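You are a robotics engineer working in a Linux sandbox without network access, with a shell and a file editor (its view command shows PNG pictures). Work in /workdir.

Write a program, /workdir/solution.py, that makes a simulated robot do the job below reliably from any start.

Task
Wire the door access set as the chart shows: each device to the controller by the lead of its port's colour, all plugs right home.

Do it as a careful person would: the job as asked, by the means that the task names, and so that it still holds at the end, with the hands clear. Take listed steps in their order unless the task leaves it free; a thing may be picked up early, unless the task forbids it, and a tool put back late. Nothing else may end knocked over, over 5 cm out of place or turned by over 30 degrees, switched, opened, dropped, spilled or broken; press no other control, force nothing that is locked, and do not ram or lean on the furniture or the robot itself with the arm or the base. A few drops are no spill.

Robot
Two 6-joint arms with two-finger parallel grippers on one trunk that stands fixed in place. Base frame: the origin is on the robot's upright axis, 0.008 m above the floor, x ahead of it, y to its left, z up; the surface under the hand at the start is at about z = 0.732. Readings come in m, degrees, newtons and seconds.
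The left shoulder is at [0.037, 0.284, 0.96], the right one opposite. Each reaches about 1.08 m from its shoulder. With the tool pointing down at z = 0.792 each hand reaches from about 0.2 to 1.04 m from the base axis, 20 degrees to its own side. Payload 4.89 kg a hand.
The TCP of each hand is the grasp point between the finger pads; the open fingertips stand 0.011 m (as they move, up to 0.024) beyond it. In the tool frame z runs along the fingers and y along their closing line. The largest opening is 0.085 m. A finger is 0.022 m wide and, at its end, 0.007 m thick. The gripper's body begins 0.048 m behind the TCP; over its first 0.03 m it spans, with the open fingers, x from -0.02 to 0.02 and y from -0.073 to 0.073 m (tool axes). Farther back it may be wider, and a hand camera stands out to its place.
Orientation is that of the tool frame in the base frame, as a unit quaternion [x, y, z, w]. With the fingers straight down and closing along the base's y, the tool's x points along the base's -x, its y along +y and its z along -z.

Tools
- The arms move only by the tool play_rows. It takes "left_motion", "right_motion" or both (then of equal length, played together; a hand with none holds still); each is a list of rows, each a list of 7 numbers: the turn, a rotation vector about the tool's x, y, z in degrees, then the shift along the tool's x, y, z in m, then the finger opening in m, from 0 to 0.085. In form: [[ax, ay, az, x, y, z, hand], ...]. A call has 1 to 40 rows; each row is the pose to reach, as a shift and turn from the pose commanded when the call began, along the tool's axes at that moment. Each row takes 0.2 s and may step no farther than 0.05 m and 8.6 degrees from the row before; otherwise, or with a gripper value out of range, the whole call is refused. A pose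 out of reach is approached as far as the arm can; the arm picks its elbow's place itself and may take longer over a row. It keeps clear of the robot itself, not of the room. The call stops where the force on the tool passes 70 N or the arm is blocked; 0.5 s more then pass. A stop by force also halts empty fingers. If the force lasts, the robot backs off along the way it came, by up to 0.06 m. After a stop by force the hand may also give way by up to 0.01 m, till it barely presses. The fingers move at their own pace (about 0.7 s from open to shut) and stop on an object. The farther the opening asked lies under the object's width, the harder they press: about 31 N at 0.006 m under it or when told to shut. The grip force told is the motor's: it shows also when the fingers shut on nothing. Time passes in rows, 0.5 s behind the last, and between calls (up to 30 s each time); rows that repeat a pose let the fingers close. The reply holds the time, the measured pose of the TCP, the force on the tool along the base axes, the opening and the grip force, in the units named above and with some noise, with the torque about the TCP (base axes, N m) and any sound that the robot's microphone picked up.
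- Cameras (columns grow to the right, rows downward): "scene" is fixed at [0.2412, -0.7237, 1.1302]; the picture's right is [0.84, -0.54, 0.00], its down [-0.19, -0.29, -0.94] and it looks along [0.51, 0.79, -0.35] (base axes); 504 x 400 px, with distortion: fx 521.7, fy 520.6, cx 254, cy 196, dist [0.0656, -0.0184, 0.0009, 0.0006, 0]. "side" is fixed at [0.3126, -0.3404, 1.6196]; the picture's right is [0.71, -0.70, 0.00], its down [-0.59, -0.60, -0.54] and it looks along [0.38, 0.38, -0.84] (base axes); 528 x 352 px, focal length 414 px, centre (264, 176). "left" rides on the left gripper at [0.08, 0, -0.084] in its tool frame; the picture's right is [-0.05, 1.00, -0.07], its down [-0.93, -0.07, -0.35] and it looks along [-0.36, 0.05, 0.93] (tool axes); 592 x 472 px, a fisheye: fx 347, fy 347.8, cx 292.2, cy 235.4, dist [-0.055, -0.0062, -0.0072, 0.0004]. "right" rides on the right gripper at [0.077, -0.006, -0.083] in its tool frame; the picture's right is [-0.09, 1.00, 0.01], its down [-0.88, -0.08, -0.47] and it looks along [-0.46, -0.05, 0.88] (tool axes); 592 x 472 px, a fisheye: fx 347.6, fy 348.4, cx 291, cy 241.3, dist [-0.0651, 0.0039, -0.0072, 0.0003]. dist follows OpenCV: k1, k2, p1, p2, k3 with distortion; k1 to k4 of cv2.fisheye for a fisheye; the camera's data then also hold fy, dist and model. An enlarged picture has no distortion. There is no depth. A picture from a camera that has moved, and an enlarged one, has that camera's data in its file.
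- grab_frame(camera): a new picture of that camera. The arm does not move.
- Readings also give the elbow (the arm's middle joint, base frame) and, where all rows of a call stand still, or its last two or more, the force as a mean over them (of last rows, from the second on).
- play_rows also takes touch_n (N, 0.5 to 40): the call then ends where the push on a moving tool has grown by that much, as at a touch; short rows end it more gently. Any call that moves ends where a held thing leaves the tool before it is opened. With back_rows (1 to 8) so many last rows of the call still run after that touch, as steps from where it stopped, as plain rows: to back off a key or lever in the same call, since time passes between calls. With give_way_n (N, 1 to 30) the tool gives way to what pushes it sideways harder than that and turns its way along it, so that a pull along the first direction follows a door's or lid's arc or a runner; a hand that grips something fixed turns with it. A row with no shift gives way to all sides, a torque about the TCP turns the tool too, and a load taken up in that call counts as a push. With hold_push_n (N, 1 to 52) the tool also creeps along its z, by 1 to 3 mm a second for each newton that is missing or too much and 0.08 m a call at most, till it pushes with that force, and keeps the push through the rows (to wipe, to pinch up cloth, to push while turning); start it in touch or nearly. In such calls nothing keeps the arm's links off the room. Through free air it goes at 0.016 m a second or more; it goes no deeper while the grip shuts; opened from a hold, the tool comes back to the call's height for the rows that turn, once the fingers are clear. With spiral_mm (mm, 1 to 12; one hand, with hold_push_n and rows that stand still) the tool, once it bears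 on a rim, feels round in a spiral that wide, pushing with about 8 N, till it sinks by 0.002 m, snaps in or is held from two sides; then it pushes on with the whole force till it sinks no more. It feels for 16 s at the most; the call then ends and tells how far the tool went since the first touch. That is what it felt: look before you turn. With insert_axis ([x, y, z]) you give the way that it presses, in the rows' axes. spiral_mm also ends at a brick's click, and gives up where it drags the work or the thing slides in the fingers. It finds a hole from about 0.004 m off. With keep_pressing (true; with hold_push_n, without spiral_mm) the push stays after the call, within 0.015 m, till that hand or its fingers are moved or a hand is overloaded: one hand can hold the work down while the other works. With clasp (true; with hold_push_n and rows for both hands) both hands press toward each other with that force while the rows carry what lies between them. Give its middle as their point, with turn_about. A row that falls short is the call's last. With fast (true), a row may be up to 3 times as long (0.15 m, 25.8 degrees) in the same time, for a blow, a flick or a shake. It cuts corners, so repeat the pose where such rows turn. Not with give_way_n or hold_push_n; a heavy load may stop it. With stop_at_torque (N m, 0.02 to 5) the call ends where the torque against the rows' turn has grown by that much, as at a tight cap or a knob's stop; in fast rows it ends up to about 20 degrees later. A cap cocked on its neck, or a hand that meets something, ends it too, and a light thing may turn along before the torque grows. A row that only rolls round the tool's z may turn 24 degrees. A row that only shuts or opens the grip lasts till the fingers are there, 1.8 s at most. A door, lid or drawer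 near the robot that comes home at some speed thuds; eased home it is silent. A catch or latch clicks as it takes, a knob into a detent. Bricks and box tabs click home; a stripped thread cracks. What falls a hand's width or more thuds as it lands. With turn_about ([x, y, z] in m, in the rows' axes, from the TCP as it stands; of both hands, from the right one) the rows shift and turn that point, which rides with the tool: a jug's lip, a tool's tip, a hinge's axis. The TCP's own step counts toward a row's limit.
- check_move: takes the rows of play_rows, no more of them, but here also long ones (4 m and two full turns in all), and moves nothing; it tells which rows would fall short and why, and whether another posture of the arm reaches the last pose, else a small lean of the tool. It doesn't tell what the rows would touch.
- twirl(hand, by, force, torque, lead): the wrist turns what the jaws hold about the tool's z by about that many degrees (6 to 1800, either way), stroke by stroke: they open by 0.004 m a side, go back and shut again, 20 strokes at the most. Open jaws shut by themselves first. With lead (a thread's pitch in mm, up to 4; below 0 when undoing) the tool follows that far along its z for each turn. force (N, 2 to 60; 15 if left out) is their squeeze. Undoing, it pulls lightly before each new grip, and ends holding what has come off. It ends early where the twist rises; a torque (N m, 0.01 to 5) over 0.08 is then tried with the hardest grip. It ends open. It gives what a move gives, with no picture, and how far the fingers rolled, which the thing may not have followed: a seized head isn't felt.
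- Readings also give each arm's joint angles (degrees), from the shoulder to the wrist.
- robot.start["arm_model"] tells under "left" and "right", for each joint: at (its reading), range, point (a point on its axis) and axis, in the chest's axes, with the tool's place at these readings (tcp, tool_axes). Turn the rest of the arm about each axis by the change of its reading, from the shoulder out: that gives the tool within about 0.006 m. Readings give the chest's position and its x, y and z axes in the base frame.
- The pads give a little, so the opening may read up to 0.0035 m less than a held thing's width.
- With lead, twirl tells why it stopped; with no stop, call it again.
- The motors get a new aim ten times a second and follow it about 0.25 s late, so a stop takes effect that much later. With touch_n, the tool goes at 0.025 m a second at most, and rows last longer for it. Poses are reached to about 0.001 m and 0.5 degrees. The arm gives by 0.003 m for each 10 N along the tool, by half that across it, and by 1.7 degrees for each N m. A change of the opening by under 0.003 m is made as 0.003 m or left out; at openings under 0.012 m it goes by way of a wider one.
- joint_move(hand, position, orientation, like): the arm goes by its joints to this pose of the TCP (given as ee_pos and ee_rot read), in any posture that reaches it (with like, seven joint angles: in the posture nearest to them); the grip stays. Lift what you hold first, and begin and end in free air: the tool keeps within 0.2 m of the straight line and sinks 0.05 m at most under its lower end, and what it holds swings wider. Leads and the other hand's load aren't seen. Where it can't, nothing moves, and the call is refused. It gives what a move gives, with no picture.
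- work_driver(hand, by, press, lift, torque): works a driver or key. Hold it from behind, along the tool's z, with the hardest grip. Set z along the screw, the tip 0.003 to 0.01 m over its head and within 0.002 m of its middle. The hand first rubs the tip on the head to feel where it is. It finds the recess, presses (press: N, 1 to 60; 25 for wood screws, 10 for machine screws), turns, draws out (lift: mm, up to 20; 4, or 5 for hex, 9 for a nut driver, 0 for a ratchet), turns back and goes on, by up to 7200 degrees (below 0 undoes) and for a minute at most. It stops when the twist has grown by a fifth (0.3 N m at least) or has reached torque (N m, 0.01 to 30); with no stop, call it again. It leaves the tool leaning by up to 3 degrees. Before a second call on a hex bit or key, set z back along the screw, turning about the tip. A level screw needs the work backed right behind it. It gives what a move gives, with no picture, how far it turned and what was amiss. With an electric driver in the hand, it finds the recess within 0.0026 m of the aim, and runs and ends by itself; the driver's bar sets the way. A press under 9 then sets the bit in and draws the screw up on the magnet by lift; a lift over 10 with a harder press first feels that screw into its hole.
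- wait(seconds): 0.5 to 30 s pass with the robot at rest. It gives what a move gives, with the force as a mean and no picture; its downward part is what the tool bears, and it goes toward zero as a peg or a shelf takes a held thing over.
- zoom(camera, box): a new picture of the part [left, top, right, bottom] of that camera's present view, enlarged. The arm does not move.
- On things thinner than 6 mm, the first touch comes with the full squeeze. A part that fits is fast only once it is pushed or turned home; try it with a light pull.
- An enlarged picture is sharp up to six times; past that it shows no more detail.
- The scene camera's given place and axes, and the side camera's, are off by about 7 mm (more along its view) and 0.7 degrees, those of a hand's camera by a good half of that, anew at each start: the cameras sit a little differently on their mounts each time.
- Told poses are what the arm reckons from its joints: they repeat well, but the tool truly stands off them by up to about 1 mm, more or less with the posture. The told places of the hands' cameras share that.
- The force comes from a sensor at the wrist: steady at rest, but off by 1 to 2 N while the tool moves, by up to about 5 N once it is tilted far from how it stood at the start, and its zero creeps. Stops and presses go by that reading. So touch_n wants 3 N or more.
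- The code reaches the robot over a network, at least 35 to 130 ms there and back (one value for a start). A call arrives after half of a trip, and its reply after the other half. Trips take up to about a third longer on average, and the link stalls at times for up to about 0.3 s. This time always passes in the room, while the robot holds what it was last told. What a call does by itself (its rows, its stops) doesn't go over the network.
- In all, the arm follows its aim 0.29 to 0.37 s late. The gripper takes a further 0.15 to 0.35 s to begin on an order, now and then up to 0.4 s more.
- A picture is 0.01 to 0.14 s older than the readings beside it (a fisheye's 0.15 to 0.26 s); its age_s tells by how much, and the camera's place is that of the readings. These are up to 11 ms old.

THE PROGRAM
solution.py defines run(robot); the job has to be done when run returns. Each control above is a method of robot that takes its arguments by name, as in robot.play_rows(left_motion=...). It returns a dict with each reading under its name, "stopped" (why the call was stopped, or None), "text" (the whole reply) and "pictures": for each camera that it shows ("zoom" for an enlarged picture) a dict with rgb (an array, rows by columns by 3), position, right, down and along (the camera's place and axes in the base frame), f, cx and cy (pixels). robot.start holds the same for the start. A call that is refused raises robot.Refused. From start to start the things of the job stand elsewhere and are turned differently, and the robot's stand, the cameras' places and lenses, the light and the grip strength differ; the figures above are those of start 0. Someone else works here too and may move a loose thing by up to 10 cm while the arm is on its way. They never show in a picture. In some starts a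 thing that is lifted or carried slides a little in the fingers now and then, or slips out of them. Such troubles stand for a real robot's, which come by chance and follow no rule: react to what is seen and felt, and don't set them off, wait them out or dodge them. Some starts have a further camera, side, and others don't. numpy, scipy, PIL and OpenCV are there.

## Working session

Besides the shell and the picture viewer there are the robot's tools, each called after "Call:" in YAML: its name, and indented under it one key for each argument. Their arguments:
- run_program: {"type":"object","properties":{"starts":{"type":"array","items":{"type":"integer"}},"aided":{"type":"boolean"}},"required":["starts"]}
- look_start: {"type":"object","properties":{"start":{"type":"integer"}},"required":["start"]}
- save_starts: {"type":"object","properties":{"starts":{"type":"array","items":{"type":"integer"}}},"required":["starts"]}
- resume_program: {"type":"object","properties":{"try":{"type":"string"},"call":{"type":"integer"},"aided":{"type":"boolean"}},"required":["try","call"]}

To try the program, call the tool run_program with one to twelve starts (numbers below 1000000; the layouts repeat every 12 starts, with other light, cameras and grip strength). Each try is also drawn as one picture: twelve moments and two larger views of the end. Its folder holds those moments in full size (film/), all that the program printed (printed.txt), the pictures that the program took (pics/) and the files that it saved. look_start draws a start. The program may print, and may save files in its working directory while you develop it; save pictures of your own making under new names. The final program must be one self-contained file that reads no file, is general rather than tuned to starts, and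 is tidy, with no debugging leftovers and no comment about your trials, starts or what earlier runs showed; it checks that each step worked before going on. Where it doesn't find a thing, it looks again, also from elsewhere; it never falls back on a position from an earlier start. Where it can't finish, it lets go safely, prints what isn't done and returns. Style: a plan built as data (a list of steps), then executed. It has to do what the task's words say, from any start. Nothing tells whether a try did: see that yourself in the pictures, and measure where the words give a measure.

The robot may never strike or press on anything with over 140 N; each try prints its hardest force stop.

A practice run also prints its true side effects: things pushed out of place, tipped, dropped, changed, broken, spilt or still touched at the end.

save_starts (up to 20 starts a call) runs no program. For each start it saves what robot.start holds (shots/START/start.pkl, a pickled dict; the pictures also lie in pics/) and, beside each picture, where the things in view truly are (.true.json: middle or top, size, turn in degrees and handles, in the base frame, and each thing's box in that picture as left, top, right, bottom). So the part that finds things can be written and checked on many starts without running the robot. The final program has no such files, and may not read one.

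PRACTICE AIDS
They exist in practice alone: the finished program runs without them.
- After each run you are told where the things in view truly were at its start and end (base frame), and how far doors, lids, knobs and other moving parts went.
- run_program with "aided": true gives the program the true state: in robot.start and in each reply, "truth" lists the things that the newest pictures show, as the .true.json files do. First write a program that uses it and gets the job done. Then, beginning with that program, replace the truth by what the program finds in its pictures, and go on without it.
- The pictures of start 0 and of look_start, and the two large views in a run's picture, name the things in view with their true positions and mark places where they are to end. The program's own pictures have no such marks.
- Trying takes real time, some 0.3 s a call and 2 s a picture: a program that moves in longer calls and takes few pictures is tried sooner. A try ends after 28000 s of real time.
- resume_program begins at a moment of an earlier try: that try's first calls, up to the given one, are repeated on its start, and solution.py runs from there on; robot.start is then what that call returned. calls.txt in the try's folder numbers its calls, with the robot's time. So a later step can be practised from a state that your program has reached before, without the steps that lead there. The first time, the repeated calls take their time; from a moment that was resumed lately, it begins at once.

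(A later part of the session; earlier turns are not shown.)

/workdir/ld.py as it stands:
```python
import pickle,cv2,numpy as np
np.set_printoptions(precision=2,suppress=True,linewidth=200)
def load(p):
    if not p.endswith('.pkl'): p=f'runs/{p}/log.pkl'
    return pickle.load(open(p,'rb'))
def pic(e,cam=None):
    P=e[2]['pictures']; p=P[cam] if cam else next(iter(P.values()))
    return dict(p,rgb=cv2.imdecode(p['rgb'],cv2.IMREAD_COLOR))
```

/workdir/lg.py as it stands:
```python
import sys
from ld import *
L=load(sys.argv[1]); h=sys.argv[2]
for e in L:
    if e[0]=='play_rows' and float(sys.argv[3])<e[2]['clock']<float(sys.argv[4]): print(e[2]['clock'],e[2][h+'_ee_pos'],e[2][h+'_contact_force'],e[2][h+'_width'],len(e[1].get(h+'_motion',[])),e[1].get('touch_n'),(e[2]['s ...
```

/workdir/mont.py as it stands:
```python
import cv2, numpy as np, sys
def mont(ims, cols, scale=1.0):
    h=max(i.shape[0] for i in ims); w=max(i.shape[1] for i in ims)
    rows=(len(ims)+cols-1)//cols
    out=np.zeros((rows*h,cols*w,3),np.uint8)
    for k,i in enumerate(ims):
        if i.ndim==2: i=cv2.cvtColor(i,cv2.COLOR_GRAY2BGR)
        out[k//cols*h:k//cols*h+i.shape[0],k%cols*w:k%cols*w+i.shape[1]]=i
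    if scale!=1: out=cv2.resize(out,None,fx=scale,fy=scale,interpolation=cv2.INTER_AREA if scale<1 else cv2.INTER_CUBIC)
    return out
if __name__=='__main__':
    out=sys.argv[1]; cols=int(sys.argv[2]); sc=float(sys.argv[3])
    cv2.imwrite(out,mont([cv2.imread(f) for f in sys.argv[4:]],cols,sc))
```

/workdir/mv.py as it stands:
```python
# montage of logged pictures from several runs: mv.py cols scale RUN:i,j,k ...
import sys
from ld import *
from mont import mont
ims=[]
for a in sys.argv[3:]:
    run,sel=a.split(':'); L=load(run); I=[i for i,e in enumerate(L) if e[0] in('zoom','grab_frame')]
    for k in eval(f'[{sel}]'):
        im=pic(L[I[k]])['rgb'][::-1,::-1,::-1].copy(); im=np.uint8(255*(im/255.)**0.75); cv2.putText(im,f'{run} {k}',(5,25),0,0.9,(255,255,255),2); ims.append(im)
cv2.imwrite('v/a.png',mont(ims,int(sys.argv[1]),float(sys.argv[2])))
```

View /workdir/v/b.png

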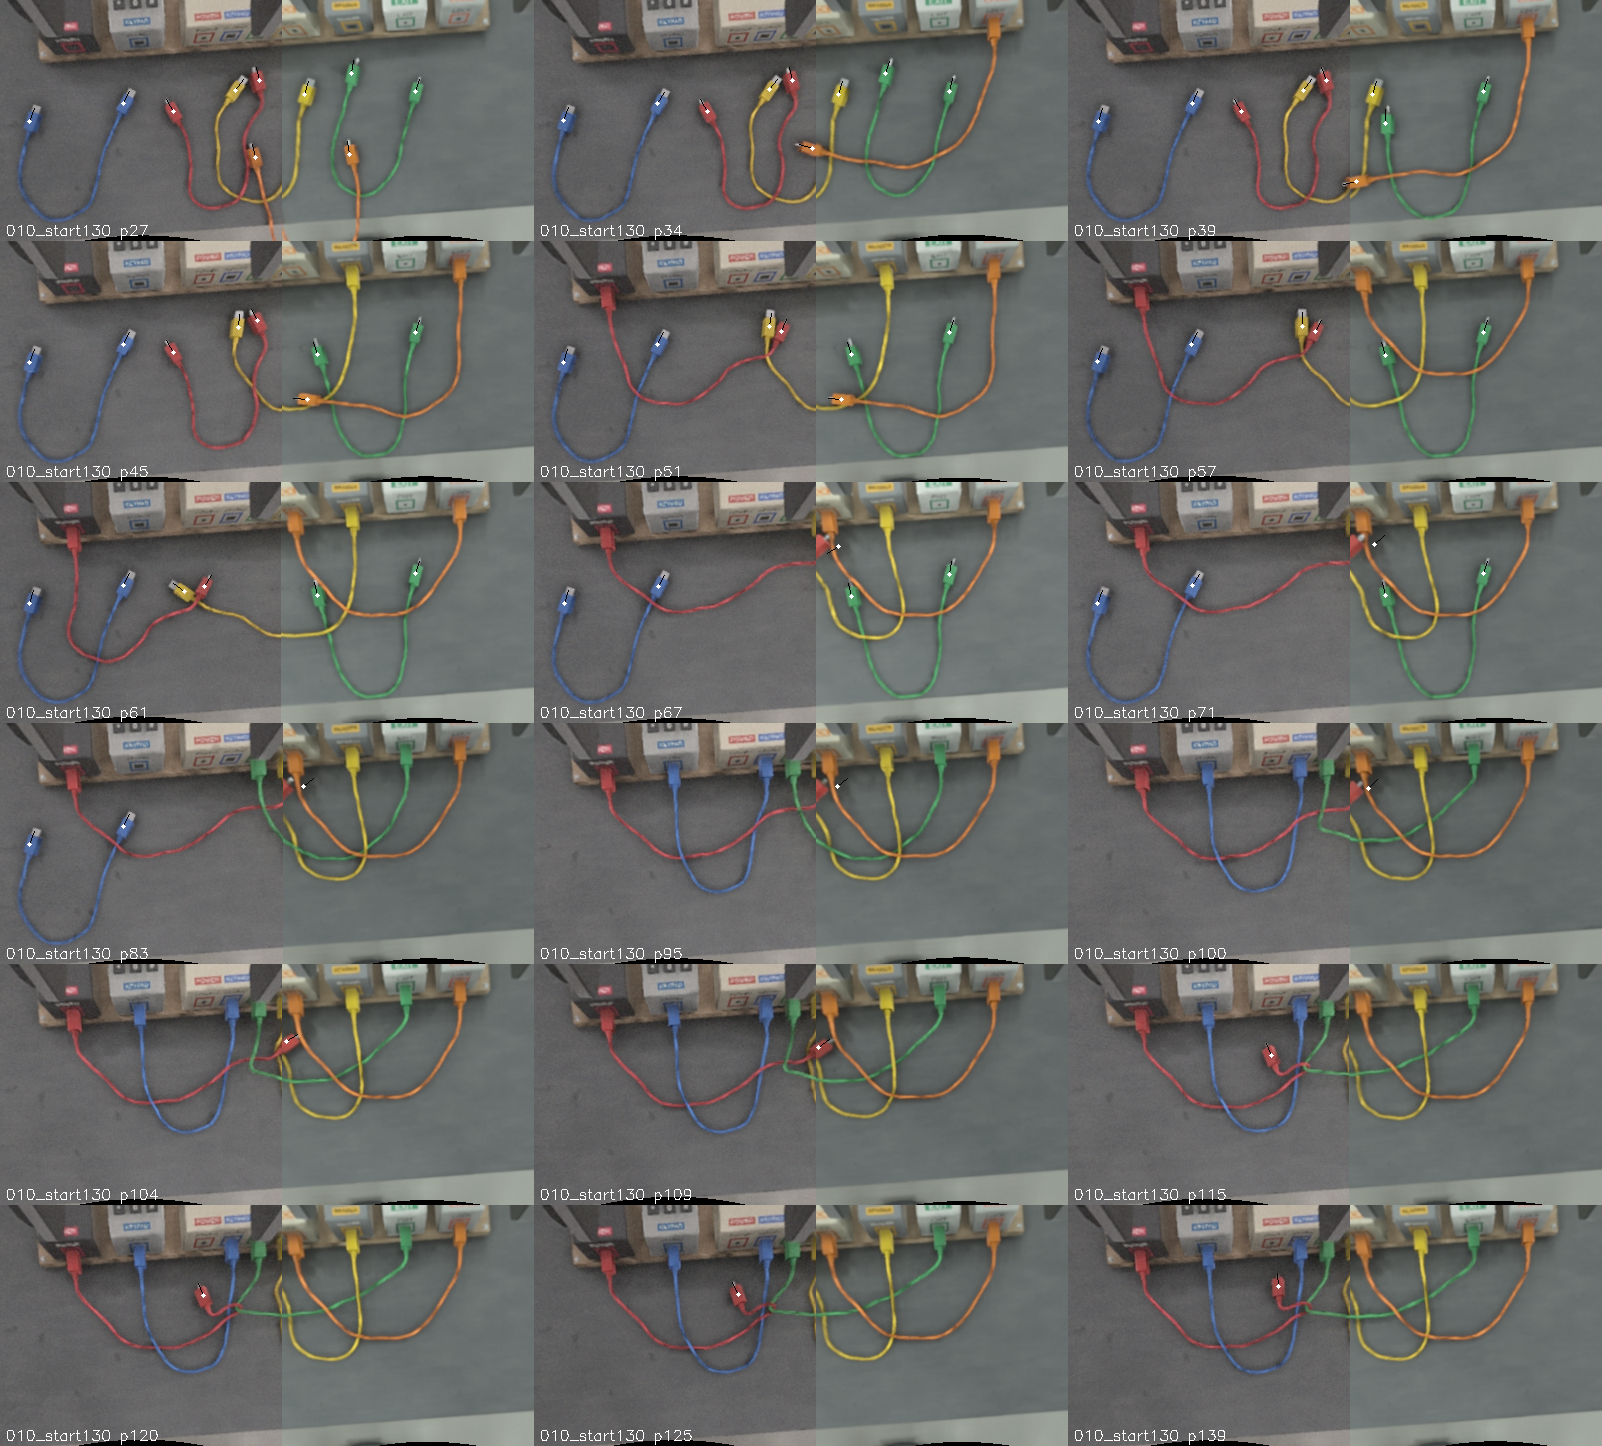

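View /workdir/v/a.png

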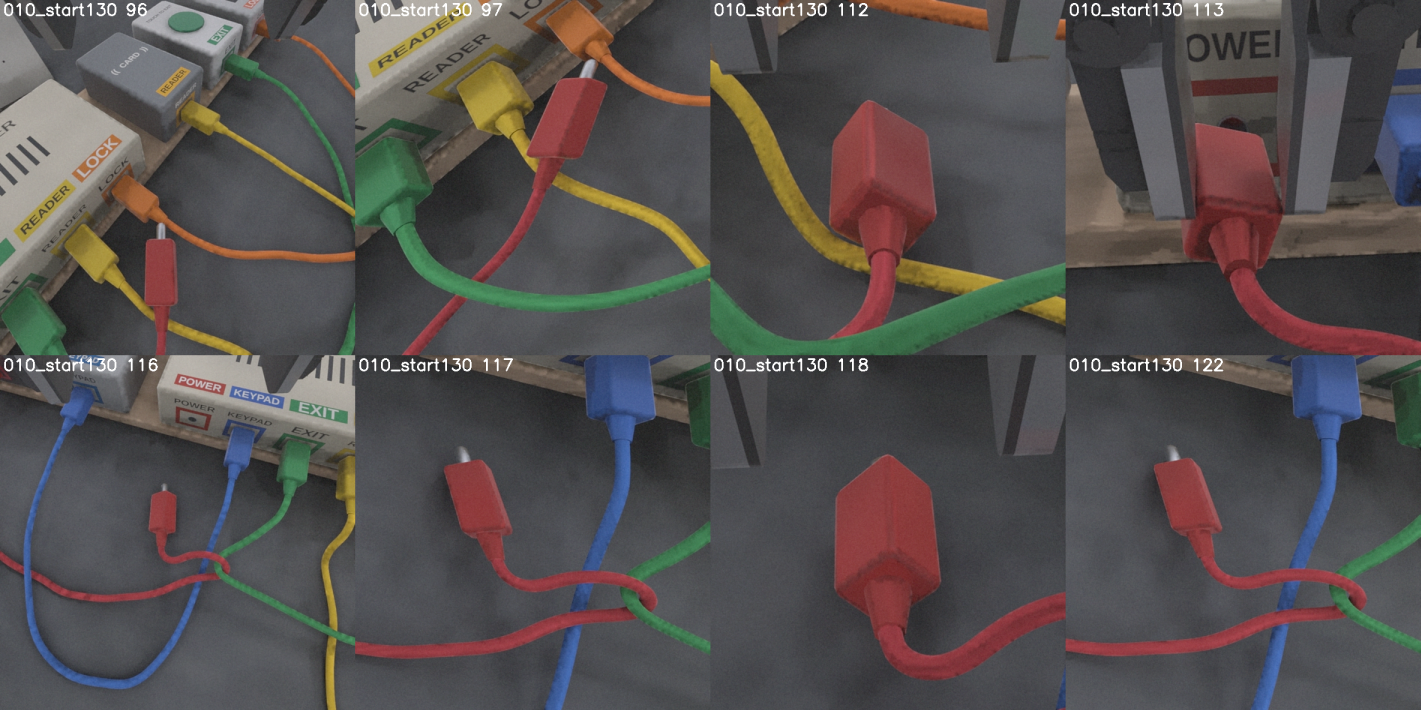

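```bash
cd /workdir && for s in 125 126 127 131; do echo == $s; cut -c1-140 runs/010_start$s/notes.txt | grep -vE ' (loose|inspect) ' | grep -vE 'carry w [0-9.]+ F \[[^]]*\] $' | grep -B6 TROUBLE | grep -vE ' (approach|push) '; done; grep -hE 'SOUND|STOP|HOOKED|NOSNAP|SPIRAL' runs/010_*/notes.txt | cut -c1-120; for s in runs/010_*; do echo -n "${s##*t}: "; grep -E ' (grip|layout|drawout) ' $s/notes.txt | grep -v shut | awk '{printf "%s", ($3=="grip")?substr($4,1,1):toupper(substr($3,1,1))}'; echo; done
```

```text
== 125
134 p41 examine q 0.95 z -0.0 ypr [31.6, -0.4, -1.3]
134 p41 grip body cost 0.4 at [-2.0, 0.1, -6.1] open 26.3 lean 0.2 entry [0.0, 0.0, 0.0] tip False to_port True
141 p42 down off [0.1, -0.2, 0.5] F [-0.2 -0.2 -0.3] w 25.9
143 p42 shut w 16.1 F [-0.1 -0.1 -0.3] held [-2.8, 0.3, 20.9] grip 38.4
153 p42 carry w 16.1 F [ 3.5  7.4 -1.5] stopped in row 9 (right hand): the force on the tool changed
153 p42 TROUBLE the lead is caught
--
475 p88 examine q 0.91 z -0.6 ypr [24.8, -0.8, -4.0]
475 p88 grip sweep cost 3.5 at [-2.1, 0.4, -5.6] open 22.9 lean 0.2 entry [-7.0, -12.1, 0.0] tip False to_port True
487 p89 down off [0.4, 0.5, 0.4] F [0.4 0.4 0.3] w 22.7
488 p89 shut w 16.1 F [0.1 0.1 0.3] held [-2.3, -0.3, 20.0] grip 38.8
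498 p89 carry w 16.1 F [ 2.3  5.  -1.5] stopped in row 7 (right hand): the force on the tool changed
498 p89 TROUBLE the lead is caught
== 126
252 p57 choose yellow port of the device right to_port True at [ 0.768 -0.051] yaw -48 bury 0.0 tangle 0.5 first 2.3
259 p59 examine q 0.86 z -0.2 ypr [-48.9, -0.3, -0.3]
259 p59 grip sweep cost 3.6 at [-2.0, 0.0, -5.6] open 22.1 lean 0.2 entry [-22.0, 0.0, 0.0] tip False to_port True
271 p60 down off [-1.4, 1.6, 10.2] F [0.4 0.5 3. ] w 22.1
271 p60 TROUBLE the fingers met something beside the plug
== 127
283 p63 grip body cost 1.1 at [-5.0, 0.7, -6.1] open 24.6 lean 0.2 entry [0.0, 0.0, 0.0] tip False to_port True
290 p64 down off [-0.6, -0.1, -0.3] F [-1.   0.7  0.3] w 25.1
291 p64 shut w 15.6 F [-0.7  1.1  0.6] held [-6.1, -0.7, 20.9] grip 33.5
294 p64 STOP stopped in row 4 (left hand): the held thing left the tool; the commanded pose is now the measured one
294 p64 carry w 0.0 F [-0.5  1.  -0.1] stopped in row 4 (left hand): the held thing left the tool; 
294 p64 TROUBLE the plug slipped out of the fingers
== 131
415 p77 hold q 0.83 by [0.4, -0.1, -0.9] [0.1, -0.5, -0.0]
429 p79 choose red port of the controller left to_port True at [ 0.833 -0.01 ] yaw -48 bury 0.0 tangle 0.0 first 0.2
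435 p81 examine q 1.00 z -0.3 ypr [-49.2, -0.3, -2.3]
435 p81 grip cable cost 6.7 at [-28.9, 0.2, -6.0] open 13.0 lean 0.36 entry [0.0, 0.0, 0.0] tip False to_port False
443 p81 down off [-1.5, 1.7, 8.3] F [-0.2  1.1  2.8] w 12.9
443 p81 TROUBLE the fingers met something beside the plug
453 p83 choose red port of the controller left to_port True at [ 0.836 -0.011] yaw -48 bury 0.0 tangle 0.0 first 2.2
459 p85 examine q 1.00 z -0.2 ypr [-49.9, -0.3, -2.0]
459 p85 grip cable cost 7.5 at [-28.9, 0.2, -6.1] open 13.0 lean 0.44 entry [0.0, 0.0, 0.0] tip False to_port False
466 p85 down off [-2.2, 1.4, 6.5] F [-0.4  0.8  4.2] w 13.3
468 p85 shut w 0.0 F [1.1 1.4 2.9] held [-26.5, -0.3, 41.6] grip 30.7
468 p85 TROUBLE the cable is not between the fingers
294 p64 STOP stopped in row 4 (left hand): the held thing left the tool; the commanded pose is now the measured one
262 p59 push 11.1:1 10.3:8 10.0:19 side [2. 1.] NOSNAP
272 p60 push 13.1:3 12.6:13 12.3:17 side [4. 3.] NOSNAP
292 p61 STOP stopped in row 5 (left hand): it sank and bears again, or is held from two sides; the commanded pose is now
292 p61 SPIRAL [8.7, -0.9, 0.1]
78 p31 push 8.5:-0 6.9:4 6.6:18 side [-1.  4.] NOSNAP
120: bbbLbbbbbLbbbb
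121: bbbbbbsbbs
122: bLbcDbbbbcDbbsLcDcDbbb
123: bbbLbbbbbbbb
124: bLbbbbbbbbbb
125: bbbbbbbbbbscDb
126: bbbbbsbLbbbcDbs
127: bLbbbbLbbbbbbcDbb
128: bbbbsbbbbb
129: bLbbbbbbbLbbbb
130: bbLbbbcDbbbbbbcDsbLbsbcsb
131: bLbbsLbbbbbccbcDbb
```

```bash
cd /workdir; cp final.py final_v1.py; grep -l NOSNAP runs/010_*/notes.txt; for f in $(grep -l NOSNAP runs/010_*/notes.txt); do cut -c1-140 $f | grep -vE ' (loose|inspect|carry) ' | grep -B6 -A2 NOSNAP | grep -v down; done; python mv.py 4 0.6 010_start125:40,87,89 010_start126:58,60 010_start131:80,81 010_start130:68,69 010_start128:58,59,60
```

```text
runs/010_start128/notes.txt
runs/010_start130/notes.txt
231 p57 examine q 0.93 z 0.4 ypr [14.0, 1.0, 1.0]
231 p57 grip sweep cost 3.4 at [-1.9, -0.1, -5.9] open 22.2 lean 0.2 entry [-12.1, -7.0, 0.0] tip False to_port True
235 p58 approach q 0.95 moved [-0.1, -0.1, 0.2] z 0.7 ypr [13.4, 2.2, 0.0]
245 p58 shut w 15.9 F [-0.9  2.   3.1] held [-1.8, -0.7, 22.0] grip 35.7
255 p59 hold q 0.66 by [0.4, 0.0, 0.4] [0.2, -0.4, -0.2]
262 p59 push 11.1:1 10.3:8 10.0:19 side [2. 1.] NOSNAP
267 p60 hold q 0.74 by [0.1, -0.0, 1.1] [0.3, 1.5, -0.3]
272 p60 push 13.1:3 12.6:13 12.3:17 side [4. 3.] NOSNAP
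277 p61 hold q 0.84 by [0.0, -0.4, -0.6] [0.1, -0.6, -0.2]
292 p61 STOP stopped in row 5 (left hand): it sank and bears again, or is held from two sides; the commanded pose is now the measured one
48 p29 examine q 0.97 z -0.1 ypr [11.5, 1.5, -3.2]
48 p29 grip body cost 0.4 at [-1.8, 0.3, -5.8] open 26.7 lean 0.2 entry [0.0, 0.0, 0.0] tip False to_port True
51 p30 approach q 0.98 moved [-0.6, -0.3, 0.3] z 0.3 ypr [11.8, 1.9, -0.3]
57 p30 shut w 15.1 F [ 0.7 -0.4  0.4] held [-2.2, 0.7, 20.9] grip 27.6
71 p31 hold q 0.92 by [0.7, -0.3, -0.4] [-0.1, 1.1, 0.1]
78 p31 push 8.5:-0 6.9:4 6.6:18 side [-1.  4.] NOSNAP
83 p32 hold q 0.92 by [0.1, 0.4, 1.1] [0.0, 2.0, 0.0]
95 p32 push 9.2:3 7.5:10 6.3:15 5.5:19 4.8:24 0.8:19! 0.7:22 side [0. 5.] 
```

View /workdir/v/a.png

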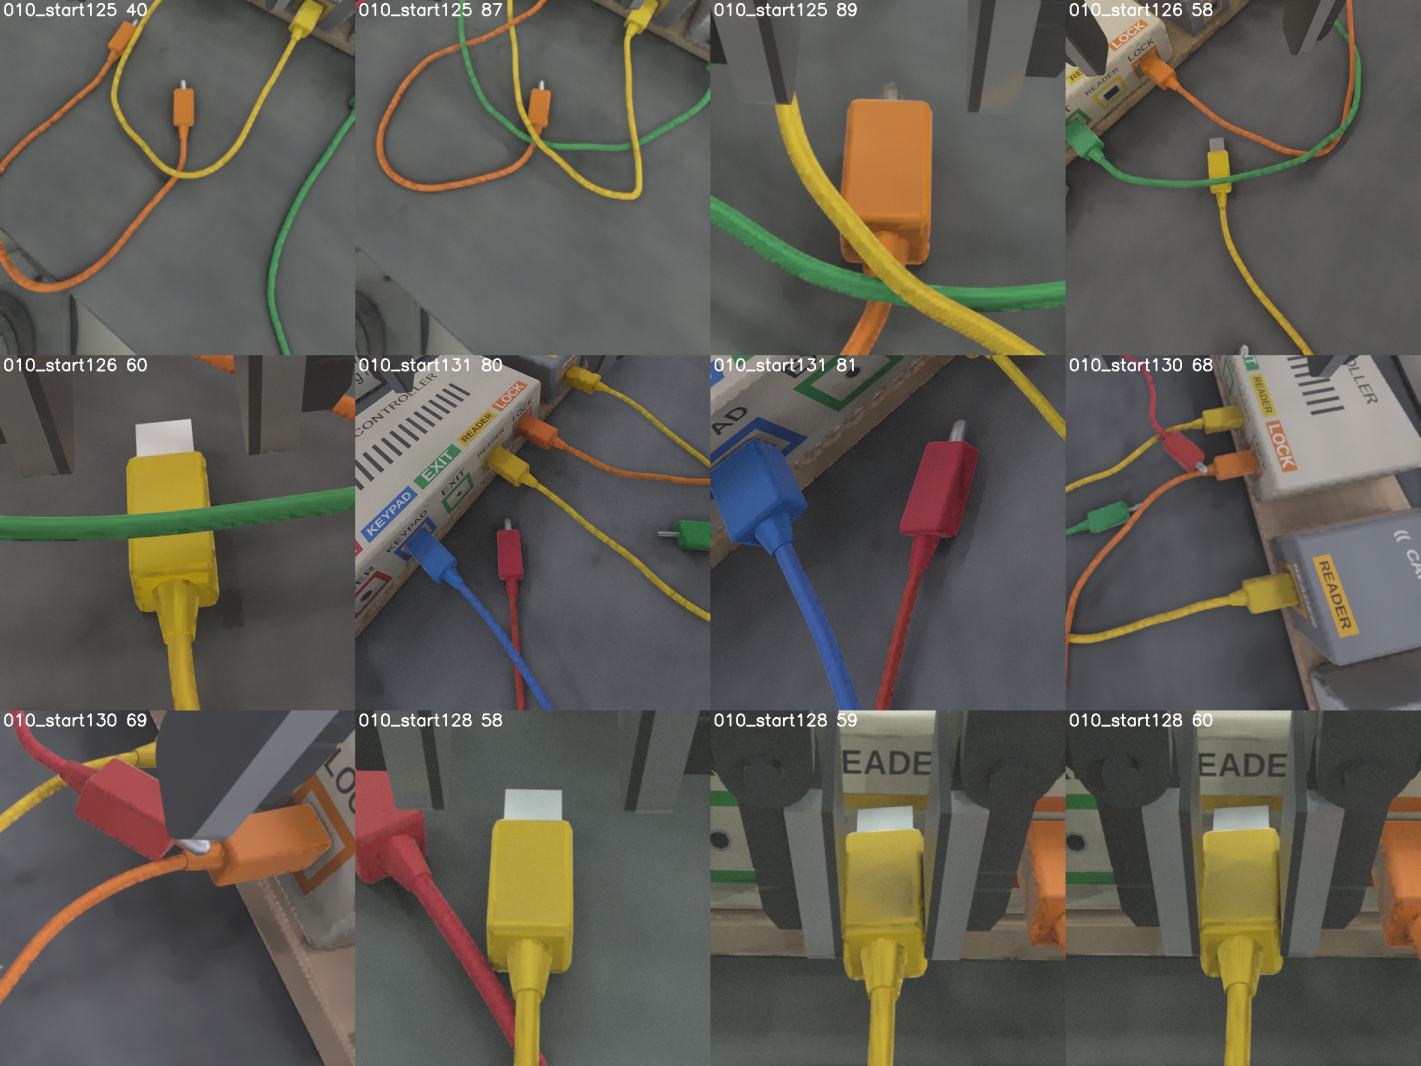

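```bash
cd /workdir && grep -h ' hold ' runs/010_*/notes.txt | tr -d '[],' | awk '{if ($5<0.72 || $7>1.3 || $7<-1 || $9>0.8 || $9<-1.4 || $11>3 || $11<-3) print}' | cut -c1-70; grep -h ' inspect ' runs/010_*/notes.txt | tr -d '[],' | awk '{if ($12<0.85 || $13<-0.5 || $13>0.6) print}' | cut -c1-100; grep -h ' push ' runs/010_*/notes.txt | python -c "
import sys,re,numpy as np
m=[max(int(x) for x in re.findall(r':(-?\d+)',l)) for l in sys.stdin]; print(np.percentile(m,[0,50,90,100]))"; python lg.py 009_start7 left 243 260; grep -h ' shut ' runs/010_*/notes.txt | awk '{print $5}' | sort -n | uniq -c | awk '{printf "%s:%s ",$2,$1}'; grep -h ' ports ' runs/010_*/notes.txt | awk '{printf "%s/%s ",$5,$7}'
```

```text
377 p77 hold q 0.71 by -0.0 0.6 -0.5 -0.1 -0.1 0.1
474 p85 hold q 0.90 by 4.3 0.4 1.5 0.0 2.4 -0.1
419 p83 hold q 0.83 by 2.1 -0.6 -0.1 0.0 1.1 0.0
255 p59 hold q 0.66 by 0.4 0.0 0.4 0.2 -0.4 -0.2
267 p60 hold q 0.74 by 0.1 -0.0 1.1 0.3 1.5 -0.3
336 p67 hold q 0.96 by 0.2 -0.1 0.1 0.0 -3.5 0.2
83 p32 hold q 0.92 by 0.1 0.4 1.1 0.0 2.0 0.0
668 p113 hold q 0.41 by -0.0 1.9 -0.8 0.1 3.7 0.0
519 p95 inspect orange port of the device seated True q 0.99 -0.8 0.6 0.1
713 p115 inspect blue port of the controller seated True q 0.98 -1.1 -0.4 0.1
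506 p92 inspect blue port of the device seated True q 0.89 0.9 -0.3 0.1
510 p94 inspect blue port of the controller seated True q 0.88 1.5 0.4 0.1
594 p100 inspect red port of the device seated True q 1.00 -0.7 -0.1 0.3
608 p106 inspect orange port of the controller seated True q 1.00 -0.7 -0.4 0.3
567 p104 inspect green port of the controller seated True q 0.98 -0.8 -0.4 0.1
572 p107 inspect yellow port of the device seated True q 0.96 -1.4 0.2 0.2
591 p105 inspect red port of the device seated True q 0.93 1.2 0.1 0.2
593 p106 inspect blue port of the device seated True q 0.94 1.3 -0.4 0.0
608 p113 inspect green port of the device seated True q 0.92 0.7 -0.1 0.1
554 p99 inspect yellow port of the device seated True q 0.97 -0.8 0.3 0.2
863 p145 inspect red port of the controller seated False q 0.00 0.0 0.0 0.0
887 p155 inspect red port of the controller seated False q 0.00 0.0 -0.0 -0.0
[ 9. 17. 20. 24.]
243.1 [0.8398, 0.0598, 0.8092] [0.0, -0.7, -0.7] 0.0157 1 10 
244.8 [0.8255, 0.0605, 0.8258] [0.6, 0.1, -0.9] 0.0157 2 10 
246.8 [0.7943, 0.0677, 0.8266] [0.0, -0.3, -1.4] 0.0157 2 10 
249.9 [0.7958, 0.0671, 0.7721] [0.4, 0.3, 0.9] 0.0157 12 5 
251.4 [0.7957, 0.0674, 0.7712] [0.0, 0.4, 0.6] 0.0237 2 None 
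255.2 [0.7788, 0.0674, 0.8495] [0.0, -0.2, -1.0] 0.0237 6 8 
258.8 [0.7642, 0.068, 0.9197] [0.2, -0.3, -1.1] 0.0237 5 8 
0.0:2 2.3:1 2.4:1 2.7:1 2.8:3 3.0:1 3.2:1 8.0:1 8.3:1 14.8:7 15.0:11 15.1:23 15.2:6 15.5:23 15.6:49 15.7:1 15.9:5 16.1:12 16.4:1 19.9:5 51/0.982 46/0.967 50/0.960 48/0.963 48/0.981 48/0.996 49/0.938 46/0.987 43/0.950 45/0.966 47/0.952 49/0.989 
```

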